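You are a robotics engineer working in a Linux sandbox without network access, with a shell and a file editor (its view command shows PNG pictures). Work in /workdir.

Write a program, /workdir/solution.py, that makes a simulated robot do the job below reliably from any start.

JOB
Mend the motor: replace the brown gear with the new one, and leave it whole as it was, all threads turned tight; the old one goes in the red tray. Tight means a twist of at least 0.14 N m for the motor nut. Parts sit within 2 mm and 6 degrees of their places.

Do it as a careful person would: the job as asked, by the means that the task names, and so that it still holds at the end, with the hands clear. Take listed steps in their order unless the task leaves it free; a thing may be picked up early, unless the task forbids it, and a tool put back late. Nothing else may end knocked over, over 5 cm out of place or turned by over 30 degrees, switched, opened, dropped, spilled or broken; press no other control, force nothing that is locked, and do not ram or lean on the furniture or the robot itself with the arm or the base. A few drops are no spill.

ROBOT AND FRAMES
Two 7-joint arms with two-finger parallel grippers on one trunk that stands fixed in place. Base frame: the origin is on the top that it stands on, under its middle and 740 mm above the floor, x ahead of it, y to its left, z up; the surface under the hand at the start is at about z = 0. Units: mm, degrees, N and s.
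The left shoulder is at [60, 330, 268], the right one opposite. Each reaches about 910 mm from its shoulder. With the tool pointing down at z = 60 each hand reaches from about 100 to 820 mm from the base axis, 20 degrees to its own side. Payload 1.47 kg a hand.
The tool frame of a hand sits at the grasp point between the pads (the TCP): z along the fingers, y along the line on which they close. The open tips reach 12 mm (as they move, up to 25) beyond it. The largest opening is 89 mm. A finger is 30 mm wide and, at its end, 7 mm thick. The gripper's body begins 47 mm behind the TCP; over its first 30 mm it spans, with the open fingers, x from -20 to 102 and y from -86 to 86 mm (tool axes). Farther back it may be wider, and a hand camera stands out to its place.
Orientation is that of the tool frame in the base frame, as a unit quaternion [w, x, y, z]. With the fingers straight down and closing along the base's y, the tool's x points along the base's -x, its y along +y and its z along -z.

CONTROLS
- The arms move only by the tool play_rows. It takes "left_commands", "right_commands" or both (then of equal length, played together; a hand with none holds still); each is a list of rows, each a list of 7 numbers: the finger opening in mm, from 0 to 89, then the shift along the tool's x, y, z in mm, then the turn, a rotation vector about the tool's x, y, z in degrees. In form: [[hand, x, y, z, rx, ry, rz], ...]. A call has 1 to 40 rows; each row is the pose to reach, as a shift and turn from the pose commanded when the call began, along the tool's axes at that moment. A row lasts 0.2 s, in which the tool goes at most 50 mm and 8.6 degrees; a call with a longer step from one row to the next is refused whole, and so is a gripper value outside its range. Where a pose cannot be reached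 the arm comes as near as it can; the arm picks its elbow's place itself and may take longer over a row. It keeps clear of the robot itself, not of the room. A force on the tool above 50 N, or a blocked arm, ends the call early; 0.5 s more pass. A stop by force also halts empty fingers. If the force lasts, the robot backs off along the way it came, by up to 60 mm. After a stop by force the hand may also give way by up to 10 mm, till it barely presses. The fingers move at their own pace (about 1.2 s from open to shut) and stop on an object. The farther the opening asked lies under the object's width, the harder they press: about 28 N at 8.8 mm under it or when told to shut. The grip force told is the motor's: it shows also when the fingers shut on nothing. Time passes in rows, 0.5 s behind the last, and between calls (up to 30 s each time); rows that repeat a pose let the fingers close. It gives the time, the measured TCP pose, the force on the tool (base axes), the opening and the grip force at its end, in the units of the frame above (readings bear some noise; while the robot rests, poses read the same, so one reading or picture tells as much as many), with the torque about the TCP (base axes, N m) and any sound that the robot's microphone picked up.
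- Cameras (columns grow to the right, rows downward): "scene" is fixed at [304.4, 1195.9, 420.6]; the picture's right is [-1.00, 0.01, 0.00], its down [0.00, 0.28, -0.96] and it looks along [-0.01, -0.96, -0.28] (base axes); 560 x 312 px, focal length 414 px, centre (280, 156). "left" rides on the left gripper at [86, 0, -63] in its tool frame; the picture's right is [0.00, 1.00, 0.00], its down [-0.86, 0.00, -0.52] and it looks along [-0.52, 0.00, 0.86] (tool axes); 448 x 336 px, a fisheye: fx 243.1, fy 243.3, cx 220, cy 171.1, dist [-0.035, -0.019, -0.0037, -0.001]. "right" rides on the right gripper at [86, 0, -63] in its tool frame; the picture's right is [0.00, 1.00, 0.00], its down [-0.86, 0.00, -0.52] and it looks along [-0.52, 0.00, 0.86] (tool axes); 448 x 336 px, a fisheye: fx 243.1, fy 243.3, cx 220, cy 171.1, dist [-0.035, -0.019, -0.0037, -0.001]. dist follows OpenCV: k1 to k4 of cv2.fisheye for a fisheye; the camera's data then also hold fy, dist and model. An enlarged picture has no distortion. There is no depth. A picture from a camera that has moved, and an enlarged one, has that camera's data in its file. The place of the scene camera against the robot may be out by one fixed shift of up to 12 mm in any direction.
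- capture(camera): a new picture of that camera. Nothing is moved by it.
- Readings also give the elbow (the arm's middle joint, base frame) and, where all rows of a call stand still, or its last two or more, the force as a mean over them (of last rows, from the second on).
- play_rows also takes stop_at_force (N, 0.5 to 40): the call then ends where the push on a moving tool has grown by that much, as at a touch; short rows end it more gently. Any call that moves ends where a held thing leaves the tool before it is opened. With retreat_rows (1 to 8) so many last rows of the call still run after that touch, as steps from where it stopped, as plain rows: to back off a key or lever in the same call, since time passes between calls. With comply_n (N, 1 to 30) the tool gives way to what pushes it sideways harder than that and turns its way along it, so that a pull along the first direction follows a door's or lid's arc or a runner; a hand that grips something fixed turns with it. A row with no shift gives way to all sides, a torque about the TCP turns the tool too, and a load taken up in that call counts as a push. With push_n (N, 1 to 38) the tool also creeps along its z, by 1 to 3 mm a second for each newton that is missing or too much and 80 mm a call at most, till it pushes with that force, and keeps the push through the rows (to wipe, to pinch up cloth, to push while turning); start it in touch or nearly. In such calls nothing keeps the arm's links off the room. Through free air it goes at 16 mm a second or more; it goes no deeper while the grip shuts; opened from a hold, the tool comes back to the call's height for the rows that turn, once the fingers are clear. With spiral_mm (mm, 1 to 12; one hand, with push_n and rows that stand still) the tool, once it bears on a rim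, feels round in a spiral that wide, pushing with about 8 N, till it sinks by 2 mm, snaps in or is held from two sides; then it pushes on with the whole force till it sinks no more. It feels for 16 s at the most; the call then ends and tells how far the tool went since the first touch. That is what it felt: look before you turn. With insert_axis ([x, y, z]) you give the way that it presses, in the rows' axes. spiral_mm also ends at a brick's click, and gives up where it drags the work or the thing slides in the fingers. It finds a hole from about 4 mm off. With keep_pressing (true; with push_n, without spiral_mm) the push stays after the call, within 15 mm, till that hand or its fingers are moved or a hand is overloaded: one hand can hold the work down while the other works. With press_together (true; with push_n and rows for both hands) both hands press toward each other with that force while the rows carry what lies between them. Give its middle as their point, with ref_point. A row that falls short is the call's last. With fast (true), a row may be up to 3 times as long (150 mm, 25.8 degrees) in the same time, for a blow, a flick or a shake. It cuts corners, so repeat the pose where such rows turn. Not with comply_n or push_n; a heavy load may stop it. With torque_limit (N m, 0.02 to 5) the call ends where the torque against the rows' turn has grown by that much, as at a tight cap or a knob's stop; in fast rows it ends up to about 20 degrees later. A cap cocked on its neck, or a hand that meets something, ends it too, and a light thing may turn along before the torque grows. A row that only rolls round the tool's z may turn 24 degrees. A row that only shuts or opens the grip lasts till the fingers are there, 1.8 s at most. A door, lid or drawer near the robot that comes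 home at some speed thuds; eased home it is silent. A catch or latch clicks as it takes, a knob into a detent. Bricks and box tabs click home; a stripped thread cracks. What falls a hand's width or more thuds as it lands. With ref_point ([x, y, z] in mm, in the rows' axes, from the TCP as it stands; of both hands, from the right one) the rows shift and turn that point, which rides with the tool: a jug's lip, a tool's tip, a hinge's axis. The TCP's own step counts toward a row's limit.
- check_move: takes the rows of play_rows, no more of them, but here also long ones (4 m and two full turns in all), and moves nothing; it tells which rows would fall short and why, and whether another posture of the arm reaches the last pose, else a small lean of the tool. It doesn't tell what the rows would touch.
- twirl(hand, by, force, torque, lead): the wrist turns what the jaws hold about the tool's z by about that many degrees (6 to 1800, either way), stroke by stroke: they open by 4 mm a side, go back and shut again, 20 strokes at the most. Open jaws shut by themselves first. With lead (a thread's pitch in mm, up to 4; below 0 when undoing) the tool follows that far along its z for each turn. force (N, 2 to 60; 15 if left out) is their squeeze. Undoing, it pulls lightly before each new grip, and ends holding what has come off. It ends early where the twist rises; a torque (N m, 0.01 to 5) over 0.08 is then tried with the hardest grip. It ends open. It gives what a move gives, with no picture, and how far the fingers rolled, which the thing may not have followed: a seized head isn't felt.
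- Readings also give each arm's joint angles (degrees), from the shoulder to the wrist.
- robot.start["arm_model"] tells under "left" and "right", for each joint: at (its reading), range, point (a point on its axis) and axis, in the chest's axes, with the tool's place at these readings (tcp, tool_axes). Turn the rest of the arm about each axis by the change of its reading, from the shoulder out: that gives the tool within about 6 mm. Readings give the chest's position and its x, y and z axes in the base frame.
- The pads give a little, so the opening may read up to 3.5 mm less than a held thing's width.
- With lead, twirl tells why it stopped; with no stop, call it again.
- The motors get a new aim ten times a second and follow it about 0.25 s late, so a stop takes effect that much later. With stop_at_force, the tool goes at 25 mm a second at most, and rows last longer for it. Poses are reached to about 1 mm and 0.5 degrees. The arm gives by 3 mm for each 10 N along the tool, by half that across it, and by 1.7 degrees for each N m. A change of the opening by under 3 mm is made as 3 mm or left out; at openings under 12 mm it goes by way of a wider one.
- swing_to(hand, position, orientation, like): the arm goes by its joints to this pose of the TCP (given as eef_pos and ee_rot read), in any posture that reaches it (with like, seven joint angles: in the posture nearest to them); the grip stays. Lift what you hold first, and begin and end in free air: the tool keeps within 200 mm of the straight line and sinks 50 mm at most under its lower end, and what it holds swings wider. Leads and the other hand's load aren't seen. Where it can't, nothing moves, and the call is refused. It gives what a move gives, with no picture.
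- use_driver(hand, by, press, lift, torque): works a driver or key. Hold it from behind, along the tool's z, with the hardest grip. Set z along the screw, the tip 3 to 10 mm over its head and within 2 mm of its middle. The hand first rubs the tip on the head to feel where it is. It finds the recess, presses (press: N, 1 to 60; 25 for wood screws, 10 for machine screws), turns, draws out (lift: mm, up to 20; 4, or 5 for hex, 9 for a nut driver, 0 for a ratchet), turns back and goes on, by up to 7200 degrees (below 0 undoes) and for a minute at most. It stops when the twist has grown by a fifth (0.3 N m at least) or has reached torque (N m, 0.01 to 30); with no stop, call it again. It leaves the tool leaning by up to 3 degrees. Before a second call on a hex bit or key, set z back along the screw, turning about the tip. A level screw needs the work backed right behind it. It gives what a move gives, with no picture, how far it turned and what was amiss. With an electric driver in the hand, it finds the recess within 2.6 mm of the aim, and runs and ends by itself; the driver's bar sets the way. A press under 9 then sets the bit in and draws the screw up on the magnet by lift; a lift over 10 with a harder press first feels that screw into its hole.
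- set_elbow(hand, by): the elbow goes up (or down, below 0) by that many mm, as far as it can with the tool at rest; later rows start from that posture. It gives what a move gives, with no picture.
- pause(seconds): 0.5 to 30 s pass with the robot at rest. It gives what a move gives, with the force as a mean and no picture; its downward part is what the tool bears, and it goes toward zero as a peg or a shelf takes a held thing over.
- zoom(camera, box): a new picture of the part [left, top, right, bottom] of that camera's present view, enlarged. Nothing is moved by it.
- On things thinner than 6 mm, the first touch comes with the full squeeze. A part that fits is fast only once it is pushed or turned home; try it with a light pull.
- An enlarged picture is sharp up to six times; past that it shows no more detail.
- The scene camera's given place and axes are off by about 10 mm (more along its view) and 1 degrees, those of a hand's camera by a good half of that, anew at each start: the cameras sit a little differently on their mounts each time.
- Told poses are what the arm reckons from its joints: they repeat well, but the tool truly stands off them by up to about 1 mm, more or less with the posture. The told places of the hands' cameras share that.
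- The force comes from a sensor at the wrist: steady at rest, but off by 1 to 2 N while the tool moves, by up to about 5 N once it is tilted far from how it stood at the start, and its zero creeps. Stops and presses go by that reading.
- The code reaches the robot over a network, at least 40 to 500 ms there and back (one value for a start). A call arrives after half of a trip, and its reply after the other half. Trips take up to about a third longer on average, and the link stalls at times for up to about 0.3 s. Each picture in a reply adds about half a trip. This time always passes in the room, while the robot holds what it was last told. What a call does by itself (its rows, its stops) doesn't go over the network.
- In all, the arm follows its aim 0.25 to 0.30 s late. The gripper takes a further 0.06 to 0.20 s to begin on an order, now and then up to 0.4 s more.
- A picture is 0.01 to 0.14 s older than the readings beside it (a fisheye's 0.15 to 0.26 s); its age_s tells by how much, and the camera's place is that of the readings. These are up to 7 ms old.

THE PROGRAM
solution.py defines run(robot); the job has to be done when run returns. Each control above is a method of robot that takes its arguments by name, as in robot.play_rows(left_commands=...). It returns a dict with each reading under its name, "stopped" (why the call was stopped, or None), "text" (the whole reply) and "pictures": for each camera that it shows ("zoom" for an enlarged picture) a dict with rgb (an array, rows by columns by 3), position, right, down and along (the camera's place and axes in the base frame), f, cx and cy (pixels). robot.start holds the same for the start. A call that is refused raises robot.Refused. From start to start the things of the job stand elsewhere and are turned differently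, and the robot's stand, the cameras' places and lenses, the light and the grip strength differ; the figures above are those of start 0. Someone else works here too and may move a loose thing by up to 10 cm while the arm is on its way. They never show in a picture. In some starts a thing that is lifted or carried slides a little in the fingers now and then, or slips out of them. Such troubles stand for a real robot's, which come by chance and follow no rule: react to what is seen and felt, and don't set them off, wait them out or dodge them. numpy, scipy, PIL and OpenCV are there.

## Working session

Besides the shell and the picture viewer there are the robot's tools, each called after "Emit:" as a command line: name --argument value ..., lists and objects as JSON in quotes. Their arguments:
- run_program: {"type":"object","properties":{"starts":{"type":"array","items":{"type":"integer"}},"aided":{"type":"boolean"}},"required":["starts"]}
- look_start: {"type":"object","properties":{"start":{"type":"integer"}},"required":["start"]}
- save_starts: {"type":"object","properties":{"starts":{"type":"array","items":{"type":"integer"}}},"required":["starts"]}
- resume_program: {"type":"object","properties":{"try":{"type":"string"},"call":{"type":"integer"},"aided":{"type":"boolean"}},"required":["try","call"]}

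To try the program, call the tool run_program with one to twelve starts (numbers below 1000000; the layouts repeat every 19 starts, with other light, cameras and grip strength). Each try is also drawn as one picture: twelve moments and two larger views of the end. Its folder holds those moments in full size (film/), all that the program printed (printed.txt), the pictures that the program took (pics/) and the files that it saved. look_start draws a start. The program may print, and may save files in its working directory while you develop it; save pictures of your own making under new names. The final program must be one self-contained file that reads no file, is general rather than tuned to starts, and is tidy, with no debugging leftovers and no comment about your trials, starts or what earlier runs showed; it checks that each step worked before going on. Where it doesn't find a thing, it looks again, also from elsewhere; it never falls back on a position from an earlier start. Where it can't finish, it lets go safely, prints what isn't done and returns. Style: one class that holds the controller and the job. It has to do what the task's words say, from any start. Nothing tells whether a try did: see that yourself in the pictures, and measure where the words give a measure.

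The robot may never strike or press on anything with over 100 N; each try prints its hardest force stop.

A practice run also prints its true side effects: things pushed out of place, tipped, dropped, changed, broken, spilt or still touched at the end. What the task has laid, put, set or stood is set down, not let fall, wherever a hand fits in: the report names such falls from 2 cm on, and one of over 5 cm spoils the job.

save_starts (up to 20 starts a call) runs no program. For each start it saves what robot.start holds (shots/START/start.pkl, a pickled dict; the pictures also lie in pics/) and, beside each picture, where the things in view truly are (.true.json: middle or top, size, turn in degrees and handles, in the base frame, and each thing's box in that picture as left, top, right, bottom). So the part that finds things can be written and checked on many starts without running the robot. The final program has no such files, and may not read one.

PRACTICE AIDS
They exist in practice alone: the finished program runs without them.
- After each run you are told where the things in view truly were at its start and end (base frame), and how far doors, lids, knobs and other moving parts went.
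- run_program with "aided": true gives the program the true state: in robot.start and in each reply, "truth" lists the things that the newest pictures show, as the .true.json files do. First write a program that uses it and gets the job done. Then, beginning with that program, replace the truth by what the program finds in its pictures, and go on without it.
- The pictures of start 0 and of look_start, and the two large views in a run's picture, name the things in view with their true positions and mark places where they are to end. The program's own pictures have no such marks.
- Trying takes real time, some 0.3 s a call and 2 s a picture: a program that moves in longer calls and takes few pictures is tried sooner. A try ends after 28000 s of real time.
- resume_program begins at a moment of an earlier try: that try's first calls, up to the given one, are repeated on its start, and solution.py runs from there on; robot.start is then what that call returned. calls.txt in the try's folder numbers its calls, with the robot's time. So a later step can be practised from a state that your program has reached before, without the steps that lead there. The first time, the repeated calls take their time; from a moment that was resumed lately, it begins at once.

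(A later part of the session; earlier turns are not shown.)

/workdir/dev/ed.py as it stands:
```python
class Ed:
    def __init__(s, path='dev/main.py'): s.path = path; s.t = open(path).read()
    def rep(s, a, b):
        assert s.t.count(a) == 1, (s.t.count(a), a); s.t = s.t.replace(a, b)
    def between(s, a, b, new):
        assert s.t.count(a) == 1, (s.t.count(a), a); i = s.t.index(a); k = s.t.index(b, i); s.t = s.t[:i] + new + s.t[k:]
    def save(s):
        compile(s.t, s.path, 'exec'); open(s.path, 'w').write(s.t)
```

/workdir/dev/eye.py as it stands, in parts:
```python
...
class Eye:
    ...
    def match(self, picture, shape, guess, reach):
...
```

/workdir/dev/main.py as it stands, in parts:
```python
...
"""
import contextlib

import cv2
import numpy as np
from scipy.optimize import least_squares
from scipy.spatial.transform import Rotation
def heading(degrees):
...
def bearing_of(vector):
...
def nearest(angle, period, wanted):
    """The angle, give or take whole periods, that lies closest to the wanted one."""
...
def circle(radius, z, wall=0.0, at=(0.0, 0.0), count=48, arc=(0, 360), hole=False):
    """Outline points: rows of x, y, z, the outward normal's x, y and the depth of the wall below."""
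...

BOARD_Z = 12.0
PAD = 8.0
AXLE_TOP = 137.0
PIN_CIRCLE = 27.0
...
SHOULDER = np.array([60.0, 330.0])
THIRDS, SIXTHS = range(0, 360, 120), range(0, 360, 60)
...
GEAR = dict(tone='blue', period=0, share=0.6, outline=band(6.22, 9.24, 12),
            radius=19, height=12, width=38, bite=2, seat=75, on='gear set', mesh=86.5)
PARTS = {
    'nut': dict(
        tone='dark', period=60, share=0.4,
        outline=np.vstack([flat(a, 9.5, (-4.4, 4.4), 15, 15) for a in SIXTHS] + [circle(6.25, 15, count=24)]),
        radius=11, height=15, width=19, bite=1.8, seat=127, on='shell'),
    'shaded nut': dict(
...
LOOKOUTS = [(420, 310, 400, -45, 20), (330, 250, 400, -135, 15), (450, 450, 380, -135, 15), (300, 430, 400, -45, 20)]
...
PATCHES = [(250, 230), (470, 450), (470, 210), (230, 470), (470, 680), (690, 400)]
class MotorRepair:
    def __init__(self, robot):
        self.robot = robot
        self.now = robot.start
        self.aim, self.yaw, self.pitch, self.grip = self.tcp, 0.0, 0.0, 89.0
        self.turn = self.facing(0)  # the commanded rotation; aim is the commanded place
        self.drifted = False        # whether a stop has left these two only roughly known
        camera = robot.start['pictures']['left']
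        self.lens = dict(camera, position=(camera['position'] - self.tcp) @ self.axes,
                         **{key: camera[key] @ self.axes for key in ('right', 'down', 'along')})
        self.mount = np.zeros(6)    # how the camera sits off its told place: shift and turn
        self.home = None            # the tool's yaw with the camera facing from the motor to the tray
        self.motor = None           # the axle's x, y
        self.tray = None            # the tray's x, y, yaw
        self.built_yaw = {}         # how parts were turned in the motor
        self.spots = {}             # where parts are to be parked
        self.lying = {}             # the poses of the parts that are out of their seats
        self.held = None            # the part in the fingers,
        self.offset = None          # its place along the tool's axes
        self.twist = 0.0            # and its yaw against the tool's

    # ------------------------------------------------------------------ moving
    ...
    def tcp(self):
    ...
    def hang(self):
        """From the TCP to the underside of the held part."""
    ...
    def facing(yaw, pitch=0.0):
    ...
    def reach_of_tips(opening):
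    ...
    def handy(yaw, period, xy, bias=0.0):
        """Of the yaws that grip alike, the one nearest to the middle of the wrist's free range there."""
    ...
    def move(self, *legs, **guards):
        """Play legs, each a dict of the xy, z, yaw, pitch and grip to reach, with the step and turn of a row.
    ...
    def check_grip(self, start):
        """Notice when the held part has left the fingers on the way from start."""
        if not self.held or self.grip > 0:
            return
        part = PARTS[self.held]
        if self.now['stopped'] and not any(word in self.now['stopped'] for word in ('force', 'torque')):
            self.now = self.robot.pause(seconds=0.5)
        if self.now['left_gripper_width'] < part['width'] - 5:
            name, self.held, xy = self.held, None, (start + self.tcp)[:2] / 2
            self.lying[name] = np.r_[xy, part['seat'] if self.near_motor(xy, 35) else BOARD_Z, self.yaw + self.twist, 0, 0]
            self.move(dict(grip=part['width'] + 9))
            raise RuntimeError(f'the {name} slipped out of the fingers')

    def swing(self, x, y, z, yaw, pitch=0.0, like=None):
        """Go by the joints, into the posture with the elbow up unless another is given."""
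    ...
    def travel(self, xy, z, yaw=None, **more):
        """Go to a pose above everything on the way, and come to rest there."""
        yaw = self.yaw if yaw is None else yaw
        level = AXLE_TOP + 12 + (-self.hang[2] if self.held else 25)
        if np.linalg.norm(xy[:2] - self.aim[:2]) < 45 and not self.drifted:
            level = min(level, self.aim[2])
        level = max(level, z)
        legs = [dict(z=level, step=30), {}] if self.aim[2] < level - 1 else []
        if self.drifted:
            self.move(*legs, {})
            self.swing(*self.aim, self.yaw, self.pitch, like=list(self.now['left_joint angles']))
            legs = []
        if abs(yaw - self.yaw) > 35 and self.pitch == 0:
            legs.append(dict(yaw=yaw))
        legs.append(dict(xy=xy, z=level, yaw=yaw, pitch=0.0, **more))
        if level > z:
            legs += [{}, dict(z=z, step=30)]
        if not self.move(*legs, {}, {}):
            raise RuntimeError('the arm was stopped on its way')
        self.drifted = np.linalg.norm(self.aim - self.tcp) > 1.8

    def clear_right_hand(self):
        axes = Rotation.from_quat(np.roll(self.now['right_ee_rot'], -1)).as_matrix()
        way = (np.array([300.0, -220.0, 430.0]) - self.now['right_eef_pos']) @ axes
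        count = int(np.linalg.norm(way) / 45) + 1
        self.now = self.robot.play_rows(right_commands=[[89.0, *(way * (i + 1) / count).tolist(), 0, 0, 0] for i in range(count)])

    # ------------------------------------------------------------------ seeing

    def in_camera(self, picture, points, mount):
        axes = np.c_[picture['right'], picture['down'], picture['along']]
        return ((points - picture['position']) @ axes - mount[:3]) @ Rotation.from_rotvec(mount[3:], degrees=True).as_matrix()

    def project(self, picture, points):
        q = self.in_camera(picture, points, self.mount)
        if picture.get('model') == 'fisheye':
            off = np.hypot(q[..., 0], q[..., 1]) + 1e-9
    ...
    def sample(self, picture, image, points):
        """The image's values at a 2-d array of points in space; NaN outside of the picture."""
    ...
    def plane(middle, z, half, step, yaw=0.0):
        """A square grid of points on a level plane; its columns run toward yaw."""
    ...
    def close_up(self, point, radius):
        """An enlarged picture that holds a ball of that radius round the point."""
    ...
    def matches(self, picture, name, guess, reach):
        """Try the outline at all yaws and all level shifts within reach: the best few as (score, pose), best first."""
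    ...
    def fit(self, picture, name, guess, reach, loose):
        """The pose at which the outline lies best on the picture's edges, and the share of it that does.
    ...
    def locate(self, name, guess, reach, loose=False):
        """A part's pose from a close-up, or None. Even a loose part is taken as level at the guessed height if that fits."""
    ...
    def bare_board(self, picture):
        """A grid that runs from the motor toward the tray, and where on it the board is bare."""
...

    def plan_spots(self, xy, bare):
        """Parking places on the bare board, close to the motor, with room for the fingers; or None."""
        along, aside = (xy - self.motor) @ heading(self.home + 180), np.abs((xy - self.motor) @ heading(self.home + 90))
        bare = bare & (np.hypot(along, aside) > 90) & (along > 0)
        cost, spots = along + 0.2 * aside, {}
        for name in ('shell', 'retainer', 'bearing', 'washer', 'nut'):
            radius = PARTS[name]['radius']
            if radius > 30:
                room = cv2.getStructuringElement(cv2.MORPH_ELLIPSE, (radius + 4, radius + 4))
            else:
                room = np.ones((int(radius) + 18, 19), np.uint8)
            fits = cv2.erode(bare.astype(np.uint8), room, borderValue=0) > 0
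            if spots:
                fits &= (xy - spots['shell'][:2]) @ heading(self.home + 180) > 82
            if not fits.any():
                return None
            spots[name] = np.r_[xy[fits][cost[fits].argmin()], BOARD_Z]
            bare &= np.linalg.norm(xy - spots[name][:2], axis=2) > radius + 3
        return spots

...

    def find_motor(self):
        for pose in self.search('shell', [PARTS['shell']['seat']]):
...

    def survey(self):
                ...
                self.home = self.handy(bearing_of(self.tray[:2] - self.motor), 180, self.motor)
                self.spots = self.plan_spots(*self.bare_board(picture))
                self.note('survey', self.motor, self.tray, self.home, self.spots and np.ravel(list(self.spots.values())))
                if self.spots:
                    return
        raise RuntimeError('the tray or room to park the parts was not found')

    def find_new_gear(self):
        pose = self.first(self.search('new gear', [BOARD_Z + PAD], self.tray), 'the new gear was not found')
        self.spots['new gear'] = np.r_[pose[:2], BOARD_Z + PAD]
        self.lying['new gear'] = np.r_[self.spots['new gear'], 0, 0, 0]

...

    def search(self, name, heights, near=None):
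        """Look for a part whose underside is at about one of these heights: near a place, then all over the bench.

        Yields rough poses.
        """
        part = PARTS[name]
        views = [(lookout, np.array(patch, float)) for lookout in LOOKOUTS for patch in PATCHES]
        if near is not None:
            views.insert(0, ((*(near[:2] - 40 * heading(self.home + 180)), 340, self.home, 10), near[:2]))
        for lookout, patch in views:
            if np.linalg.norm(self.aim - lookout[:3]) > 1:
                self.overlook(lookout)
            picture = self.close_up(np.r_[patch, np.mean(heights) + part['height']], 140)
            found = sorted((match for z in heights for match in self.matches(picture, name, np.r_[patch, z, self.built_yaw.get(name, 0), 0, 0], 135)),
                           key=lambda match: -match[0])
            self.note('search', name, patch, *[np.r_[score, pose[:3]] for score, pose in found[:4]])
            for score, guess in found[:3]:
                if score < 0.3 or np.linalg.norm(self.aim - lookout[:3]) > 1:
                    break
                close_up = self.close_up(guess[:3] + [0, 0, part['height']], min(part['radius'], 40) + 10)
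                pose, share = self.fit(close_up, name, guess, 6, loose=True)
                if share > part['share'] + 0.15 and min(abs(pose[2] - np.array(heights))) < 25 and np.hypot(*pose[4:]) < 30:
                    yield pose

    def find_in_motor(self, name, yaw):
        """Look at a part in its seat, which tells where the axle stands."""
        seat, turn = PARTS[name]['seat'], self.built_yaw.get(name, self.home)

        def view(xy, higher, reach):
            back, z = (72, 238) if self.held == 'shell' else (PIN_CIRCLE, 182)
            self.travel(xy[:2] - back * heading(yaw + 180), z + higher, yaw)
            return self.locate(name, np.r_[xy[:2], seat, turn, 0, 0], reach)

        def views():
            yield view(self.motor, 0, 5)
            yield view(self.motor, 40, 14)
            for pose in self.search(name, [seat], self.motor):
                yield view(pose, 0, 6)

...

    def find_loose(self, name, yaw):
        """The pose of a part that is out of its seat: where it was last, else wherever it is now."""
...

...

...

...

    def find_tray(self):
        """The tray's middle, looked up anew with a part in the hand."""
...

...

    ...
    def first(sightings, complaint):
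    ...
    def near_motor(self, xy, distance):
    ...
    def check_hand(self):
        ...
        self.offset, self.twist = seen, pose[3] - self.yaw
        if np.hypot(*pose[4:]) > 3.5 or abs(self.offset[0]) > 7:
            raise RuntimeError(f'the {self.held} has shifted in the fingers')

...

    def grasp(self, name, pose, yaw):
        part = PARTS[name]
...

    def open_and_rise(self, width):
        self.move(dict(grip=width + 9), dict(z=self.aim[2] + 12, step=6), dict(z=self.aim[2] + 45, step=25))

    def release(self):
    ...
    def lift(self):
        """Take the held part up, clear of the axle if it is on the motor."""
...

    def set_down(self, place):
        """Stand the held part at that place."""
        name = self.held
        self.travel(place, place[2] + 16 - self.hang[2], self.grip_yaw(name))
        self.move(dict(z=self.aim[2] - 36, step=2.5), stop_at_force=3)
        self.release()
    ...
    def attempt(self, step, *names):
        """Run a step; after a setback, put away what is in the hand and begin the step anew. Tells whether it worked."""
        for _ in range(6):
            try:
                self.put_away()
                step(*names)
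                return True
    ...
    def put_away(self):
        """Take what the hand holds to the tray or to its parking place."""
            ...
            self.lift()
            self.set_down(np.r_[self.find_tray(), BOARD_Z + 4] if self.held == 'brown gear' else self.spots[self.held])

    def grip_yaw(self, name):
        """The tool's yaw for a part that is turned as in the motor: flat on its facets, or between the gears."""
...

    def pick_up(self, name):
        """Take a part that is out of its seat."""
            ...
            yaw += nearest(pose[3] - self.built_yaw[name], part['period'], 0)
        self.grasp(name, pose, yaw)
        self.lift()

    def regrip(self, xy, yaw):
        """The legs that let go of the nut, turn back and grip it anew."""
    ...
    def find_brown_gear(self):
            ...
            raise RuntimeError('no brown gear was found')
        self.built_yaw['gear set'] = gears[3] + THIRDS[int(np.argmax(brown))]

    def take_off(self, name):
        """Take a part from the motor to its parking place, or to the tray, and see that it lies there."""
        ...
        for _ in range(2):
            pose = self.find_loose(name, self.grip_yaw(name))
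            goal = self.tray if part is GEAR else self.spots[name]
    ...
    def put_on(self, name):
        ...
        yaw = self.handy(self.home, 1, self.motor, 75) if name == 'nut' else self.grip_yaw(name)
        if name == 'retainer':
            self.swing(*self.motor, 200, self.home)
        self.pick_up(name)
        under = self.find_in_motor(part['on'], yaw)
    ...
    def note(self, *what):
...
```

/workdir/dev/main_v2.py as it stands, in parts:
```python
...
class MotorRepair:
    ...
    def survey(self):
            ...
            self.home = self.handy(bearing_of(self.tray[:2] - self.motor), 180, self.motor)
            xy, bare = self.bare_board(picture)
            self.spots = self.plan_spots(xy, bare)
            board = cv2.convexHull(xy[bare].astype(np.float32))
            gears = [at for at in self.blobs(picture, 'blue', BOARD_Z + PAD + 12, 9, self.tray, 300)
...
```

```bash
cd /workdir && cp dev/main.py dev/main_v3.py && cat > /tmp/e4.py <<'EOF'
import sys, re; sys.path.insert(0, 'dev')
from ed import Ed
e = Ed()
e.rep("import contextlib\n", "import contextlib\nfrom itertools import chain, product\n")
e.rep("from scipy.optimize", "from scipy.interpolate import NearestNDInterpolator\nfrom scipy.optimize")
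e.rep("""BOARD_Z = 12.0
""", '''def hand_shape(opening):
    """Points on the fingers, the gripper's body and the wrist, in the tool's axes from between the fingertips."""
    fingers = [(x, side * (opening / 2 + out), -back) for x in (-16, -8, 0, 8, 16) for side in (-1, 1)
               for out, back in ((0, 0), (8, 0), (14, 30))]
    body = [(x, y, -72) for x in (-22, 20, 62, 104) for y in (-88, -44, 0, 44, 88)]
    wrist = [(*(55 * heading(a)), -back) for a in range(0, 360, 45) for back in (120, 170)]
    return np.array(fingers + body + wrist)


BOARD_Z = 12.0
''')
e.rep("""        self.built_yaw = {} """, """        self.relief = NearestNDInterpolator([[0, 0]], [0])  # how high the things of the bench stand at an x, y
        self.overviews = []         # how the bench looked at first, and before the present step
        self.good_gears = []        # the places of the two gears that stay
        self.blocked = []           # yaws at which the fingers met something since the last good grip
        self.built_yaw = {} """)
e.rep("""        self.twist = 0.0            # and its yaw against the tool's
""", """        self.twist = 0.0            # its yaw against the tool's
        self.empty = 0.0            # and the opening below which it is gone
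""")
e.rep("if self.now['left_gripper_width'] < part['width'] - 5:", "if self.now['left_gripper_width'] < self.empty:")
e.rep("""        if abs(yaw - self.yaw) > 35 and self.pitch == 0:
            legs.append(dict(yaw=yaw))
""", """        if abs(yaw - self.yaw) > 35 and self.pitch == 0:
            cramped = self.relief(self.aim[:2] + circle(90, 0)[:, :2]).max() > 60
            legs.append(dict(xy=xy, z=level) if cramped else dict(yaw=yaw))
""")
e.rep("""    # ------------------------------------------------------------------ seeing
""", '''    def height_at(self, points, name):
        """How high the bench and the things on it, but for this part, stand under the points."""
        towers = [(self.motor, 60, 104), (self.motor, 22, AXLE_TOP)]
        for other, pose in self.lying.items():
            top = pose[2] + PARTS[other]['height']
            if other != name:
                towers += [(pose, 22, top), (pose, 60, top - 18)] if other == 'shell' else [(pose, PARTS[other]['radius'], top)]
        xy = points[..., :2]
        return np.max([self.relief(xy).reshape(xy.shape[:-1])]
                      + [top * (np.linalg.norm(xy - at[:2], axis=-1) < radius + 2) for at, radius, top in towers], axis=0)

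    def roomiest(self, name, places, usual, step, opening, shifts=(0,), pitch=0.0):
        """The place for the fingertips and the yaw that leave the hand most room.

        Earlier places are preferred; so are small shifts along the pads and few steps off the usual yaw.
        """
        options = []
        for (rank, place), turn, shift in product(enumerate(places), range(0, 360, step), shifts):
            yaw = self.handy(usual + turn, 360, place, -25)
            if abs(yaw - self.handy(0, 1, place, -25)) < 166:
                tips = place + np.r_[shift * heading(yaw + 180), 0]
                points = tips + self.facing(yaw, pitch).apply(hand_shape(opening))
                cost = (np.maximum(self.height_at(points, name) - points[:, 2], 0).sum() + 3 * rank + abs(shift)
                        + abs(yaw - usual) / 20 + 30 * sum(abs(nearest(yaw - met, 180, 0)) < 20 for met in self.blocked))
                options.append((cost, tips, yaw))
        return min(options, key=lambda option: option[0])[1:]

    def open_places(self, name):
        """Level places on the board among the parked parts, the widest first."""
        grid = self.plane(self.spots['washer'], BOARD_Z, 90, 3)
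        level = np.pad(self.height_at(grid, name) == BOARD_Z, 1).astype(np.uint8)
        room = cv2.distanceTransform(level, cv2.DIST_L2, 5)[1:-1, 1:-1]
        best = (room == cv2.dilate(room, np.ones((7, 7)))) & (room > 0.75 * room.max())
        return grid[best][np.argsort(-room[best])]

    # ------------------------------------------------------------------ seeing
''')
e.between("    def plan_spots(", "    def find_motor(", '''    def far_side(self, xy):
        """How far places lie beside the line from the motor to the tray, away from the robot."""
        across = heading(self.home + 90)
        return (xy - self.motor) @ across * np.sign((self.motor - SHOULDER) @ across)

    def plan_spots(self, xy, bare):
        """Parking places on the bare board, close to the motor, with room for the fingers; or None."""
        along, aside = (xy - self.motor) @ heading(self.home + 180), self.far_side(xy)
        bare = bare & (np.hypot(along, aside) > 90) & (along > 0)
        cost, spots = along + 0.7 * aside, {}
        for name in ('shell', 'retainer', 'bearing', 'washer', 'nut'):
            radius = PARTS[name]['radius']
            size = (radius + 4,) * 2 if radius > 30 else (int(radius) + 10, int(radius) + 18)
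            room = cv2.getStructuringElement(cv2.MORPH_ELLIPSE, size)
            fits = cv2.erode(bare.astype(np.uint8), room, borderValue=0) > 0
            if spots:
                fits &= (xy - spots['shell'][:2]) @ heading(self.home + 180) > 82
            if not fits.any():
                return None
            spots[name] = np.r_[xy[fits][cost[fits].argmin()], BOARD_Z]
            bare &= np.linalg.norm(xy - spots[name][:2], axis=2) > radius + 3
        return spots

    def map_bench(self, xy, bare):
        """Heights: the board, what stands on it and, to be safe, a steep slope beyond its far edge."""
        board = cv2.fillConvexPoly(np.zeros(bare.shape, np.uint8), cv2.convexHull(cv2.findNonZero(bare.astype(np.uint8))), 1)
        heights = BOARD_Z * cv2.dilate(board, np.ones((7, 7))) + (PAD + 1) * (cv2.erode(board, np.ones((5, 5))) & ~bare)
        slope = 3 * (self.far_side(xy) - self.far_side(xy[bare]).max() - 22)
        self.relief = NearestNDInterpolator(xy.reshape(-1, 2), np.maximum(heights, slope).ravel())

    def overlook(self, lookout):
        if self.aim[2] < 220:
            self.move(dict(z=240))
        self.swing(*lookout)
        self.move({} if self.held else dict(grip=89))

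    def overview(self):
        """A grid of places on the bench and their colours, always seen from the same pose."""
        middle = self.spots['shell'] + [0, 0, 10]
        self.overlook((*(middle[:2] - 30 * heading(self.home + 180)), 330, self.home, 25))
        picture, grid = self.close_up(middle, 240), self.plane(middle, middle[2], 280, 1.0)
        colour = self.sample(picture, cv2.GaussianBlur(picture['rgb'].astype(np.float32), (0, 0), 0.7), grid)
        return grid[..., :2], np.log(np.nan_to_num(colour) + 15)

    def newcomers(self):
        """The x, y and long direction of what has turned up on the bench during this step, the clearest first."""
        xy, now = self.overview()
        blur, changes = np.ones((3, 3)), []
        for _, before in self.overviews:
            before = before + np.median(now - before, axis=(0, 1))
            changes.append(np.maximum(now - cv2.dilate(before, blur), cv2.erode(before, blur) - now).max(axis=2))
        change = np.min(changes, axis=0) * (self.height_at(xy, None) < 40)
        count, labels = cv2.connectedComponents(cv2.morphologyEx((change > 0.1).astype(np.uint8), cv2.MORPH_CLOSE, np.ones((5, 5))))
        found = []
        for label in range(1, count):
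            places, weights = xy[labels == label], np.clip(change[labels == label], 0.01, 0.5) ** 2
            if len(places) > 50:
                long = np.linalg.eigh(np.cov(places.T, aweights=weights))[1][:, 1]
                found.append((weights.sum(), np.average(places, axis=0, weights=weights), bearing_of(long)))
        self.note('newcomers', *[np.r_[w, at, a] for w, at, a in found])
        return [item[1:] for item in sorted(found, key=lambda item: -item[0])[:3]]

''')
e.rep("""                self.spots = self.plan_spots(*self.bare_board(picture))
""", """                xy, bare = self.bare_board(picture)
                self.spots = self.plan_spots(xy, bare)
""")
e.rep("""                if self.spots:
                    return
""", """                if self.spots:
                    self.map_bench(xy, bare)
                    return
""")
e.rep("""        pose = self.first(self.search('new gear', [BOARD_Z + PAD], self.tray), 'the new gear was not found')
""", """        sightings = (self.search('new gear', [BOARD_Z + PAD], near) for near in (self.spots['nut'], None))
        pose = self.first(chain(*sightings), 'the new gear was not found')
""")
e.between("    def search(", "    def find_in_motor(", '''    def search(self, name, heights, near=None):
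        """Yields rough poses of a part with its underside at about one of these heights: near a place, or anywhere."""
        part, yaw = PARTS[name], self.built_yaw.get(name, 0)
        if near is None:
            views = product(LOOKOUTS, np.array(PATCHES, float))
        else:
            views = [((*(near[:2] - 40 * heading(self.home + 180)), 340, self.home, 10), near[:2])]
        for lookout, patch in views:
            if np.linalg.norm(self.aim - lookout[:3]) > 1:
                self.overlook(lookout)
            picture = self.close_up(np.r_[patch, np.mean(heights) + part['height']], 140)
            found = [(score, pose) for z in heights for score, pose in self.matches(picture, name, np.r_[patch, z, yaw, 0, 0], 135)
                     if score > 0.2 and self.could_be(name, pose, picture['position'])]
            found.sort(key=lambda match: -match[0])
            self.note('search', name, patch, *[np.r_[score, pose[:3]] for score, pose in found[:4]])
            radius = min(part['radius'], 40) + 10
            fits = [self.fit(self.close_up(guess[:3] + [0, 0, part['height']], radius), name, guess, 6, loose=True)
                    for score, guess in found[:3] if score > 0.6 * found[0][0]]
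            for pose, share in sorted(fits, key=lambda fit: -fit[1]):
                if (share > part['share'] and min(abs(pose[2] - np.array(heights))) < 25
                        and self.could_be(name, pose, picture['position'])):
                    yield pose

    def could_be(self, name, pose, eye):
        """A sighting counts if it is in safe reach. A loose part has to rest on something, and not be another one."""
        if self.relief(pose[:2]) > 25:
            return False
        if name not in self.lying:
            return True
        alike = [at[:3] for other, at in self.lying.items() if other != name and PARTS[other]['tone'] == PARTS[name]['tone']]
        sight = (pose[:3] - eye) / np.linalg.norm(pose[:3] - eye)
        return (-20 < pose[2] < self.height_at(pose[:2] + circle(12, 0)[:, :2], name).max() + 20
                and all(np.linalg.norm(np.cross(at - eye, sight)) > 10 for at in alike + self.good_gears * (PARTS[name] is GEAR)))

''')
e.rep("            for pose in self.search(name, [seat], self.motor):", "            for pose in chain(self.search(name, [seat], self.motor), self.search(name, [seat])):")
e.between("    def find_loose(", "    def find_tray(", '''    def find_loose(self, name):
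        """The pose of a part that is out of its seat: where it was last, else wherever it is now."""
        part, heights = PARTS[name], [BOARD_Z, 35, 60, 85, 105, 125]
        small = part['radius'] < 30

        def view(guess):
            _, yaw = self.plan_grip(name, guess)
            z = max(guess[2] + part['height'] + 75, AXLE_TOP + 40 if self.near_motor(guess, 150) else 125)
            self.travel(guess, z, yaw, grip=part['width'] + 10)
            pose = self.locate(name, guess, 9, loose=True)
            if pose is None or not self.could_be(name, pose, self.tcp):
                return None
            if small and np.hypot(*pose[4:]) > 15:
                self.tip_over(name, pose[:2], bearing_of(pose[4:]))
                return None
            return pose

        def views():
            yield view(self.lying[name])
            yield from map(view, self.search(name, heights, self.lying[name]))
            for xy, long in self.newcomers():
                yield view(np.r_[xy, BOARD_Z, self.lying[name][3], 0, 0])
                if small:
                    self.tip_over(name, xy, long)
            yield from map(view, self.search(name, heights))

        self.lying[name] = self.first(views(), f'the {name} was not found')
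        return self.lying[name]

''')
e.rep("""        if np.hypot(*pose[4:]) > 3.5 or abs(self.offset[0]) > 7:
""", """        part = PARTS[self.held]
        bite = self.offset[2] - self.reach_of_tips(part['width'])
        if np.hypot(*pose[4:]) > 3.5 or abs(self.offset[0]) > 6 or bite > (part['bite'] + part['height']) / 2:
""")
e.between("    def grasp(", "    def open_and_rise(", '''    def grasp(self, name, pose, xy, yaw):
        """Grip a part with the hand at that place and yaw."""
        part = PARTS[name]
        z = pose[2] + part['bite'] + self.reach_of_tips(part['width'])
        self.move(dict(xy=xy, yaw=yaw, grip=part['width'] + 12), {}, dict(z=z + min(part['height'], 20) + 4, step=20))
        self.move(dict(z=z, step=5), stop_at_force=5)
        if self.aim[2] < z + max(2.5, part['height'] - part['bite'] - 4):
            self.move(dict(grip=0))
        else:
            self.blocked.append(yaw)
        if self.grip > 0 or abs(self.now['left_gripper_width'] - part['width']) > 2.5:
            self.open_and_rise(part['width'])
            raise RuntimeError(f'the {name} could not be gripped')
        self.held, self.twist, self.empty, self.blocked = name, pose[3] - yaw, part['width'] - 5, []
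        self.offset = self.facing(yaw).inv().apply(pose[:3] - self.tcp) * [1, 0, 1]

    def grope(self, name, xy, yaw):
        """Grip a small part however it stands, with the fingertips down on the bench. Tells whether it is held."""
        part = PARTS[name]
        self.travel(xy, self.height_at(xy, name) + 2 * part['radius'] + 45, yaw, grip=2 * part['radius'] + 15)
        self.move(dict(z=20, step=5), stop_at_force=4)
        self.move(dict(z=self.tcp[2] + 2))
        self.move(dict(grip=0))
        if not part['height'] - 3 < self.now['left_gripper_width'] < 2 * part['radius'] + 5:
            self.blocked.append(yaw)
            self.open_and_rise(2 * part['radius'])
            return False
        self.held, self.offset, self.empty, self.blocked = name, np.array([0, 0, 26.0]), 2.0, []
        return True

    def tip_over(self, name, xy, long):
        """Take a small part that leans or stands on its rim, and lay it flat where there is room.

        If there was one to take, the step has to begin anew.
        """
        part = PARTS[name]
        opening = 2 * part['radius'] + 15
        usual = self.handy(long - 90, 180, xy)
        if not self.grope(name, *self.roomiest(name, [np.r_[xy, BOARD_Z]], usual, 15, opening, (0, 6, -6))):
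            return
        self.lift()
        place, yaw = self.roomiest(name, self.open_places(name), self.handy(0, 1, xy, -30), 15, opening, pitch=45)
        if abs(self.now['left_gripper_width'] - part['height']) < 2.5:
            self.set_down(place, self.handy(yaw + 90, 180, place))
            self.grope(name, place, yaw)
        if self.held:
            self.travel(place[:2] - 10 * heading(yaw + 180), 65, yaw)
            self.move(dict(pitch=45), {})
            self.move(dict(z=BOARD_Z + 15, step=3), stop_at_force=3)
            self.release()
        self.lying[name] = np.r_[place, 0, 0, 0]
        raise RuntimeError(f'the {name} had to be laid flat')

''')
e.rep('''    def set_down(self, place):
        """Stand the held part at that place."""
        name = self.held
        self.travel(place, place[2] + 16 - self.hang[2], self.grip_yaw(name))
''', '''    def set_down(self, place, yaw):
        """Stand the held part at that place."""
        name = self.held
        self.travel(place[:2] - self.facing(yaw).apply(self.offset)[:2], place[2] + 16 - self.hang[2], yaw)
''')
e.rep("""            self.set_down(np.r_[self.find_tray(), BOARD_Z + 4] if self.held == 'brown gear' else self.spots[self.held])
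""", """            place = np.r_[self.find_tray(), BOARD_Z + 4] if self.held == 'brown gear' else self.spots[self.held]
            self.set_down(place, self.grip_yaw(self.held))
""")
e.rep("        for _ in range(6):\n            try:\n                self.put_away()\n", "        for tries in range(10):\n            try:\n                self.put_away()\n                if names and not tries:\n                    self.overviews[1:] = [self.overview()]\n")
e.between("    def pick_up(", "    def regrip(", '''    def plan_grip(self, name, pose):
        """The place and yaw of the hand for a loose part: flat on its facets, and clear of what is round it."""
        part, yaw = PARTS[name], self.grip_yaw(name)
        if name == 'nut':
            yaw = nearest(pose[3] - 90, 60, yaw)
        elif part['period']:
            yaw += nearest(pose[3] - self.built_yaw[name], part['period'], 0)
        step = 60 if name == 'nut' else int(2 * part.get('facet', 15))
        return self.roomiest(name, [pose[:3] + [0, 0, part['bite']]], yaw, step, part['width'] + 12, (0, 8, -8))

    def pick_up(self, name):
        """Take a part that is out of its seat."""
        pose = self.find_loose(name)
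        self.grasp(name, pose, *self.plan_grip(name, pose))
        self.lift()

''')
e.rep("""THIRDS[int(np.argmax(brown))]
""", """THIRDS[int(np.argmax(brown))]
        self.good_gears = [np.r_[gears[:2] + PIN_CIRCLE * heading(self.built_yaw['gear set'] + a), gears[2]] for a in THIRDS[1:]]
""")
e.rep("            self.grasp(name, pose, yaw)\n            self.put_away()", "            self.grasp(name, pose, pose, yaw)\n            self.put_away()")
e.rep("self.find_loose(name, self.grip_yaw(name))", "self.find_loose(name)")
e.rep("""        if name == 'retainer':
            self.swing(*self.motor, 200, self.home)
""", "")
e.save()
EOF
python3 /tmp/e4.py && rm -f /tmp/m.png; python3 dev/t6.py /tmp/m.png 026_start6 026_start1 026_start12 025_start5 026_start4 025_start0 && ls /tmp/m.png
```

```text
/tmp/m.png
```

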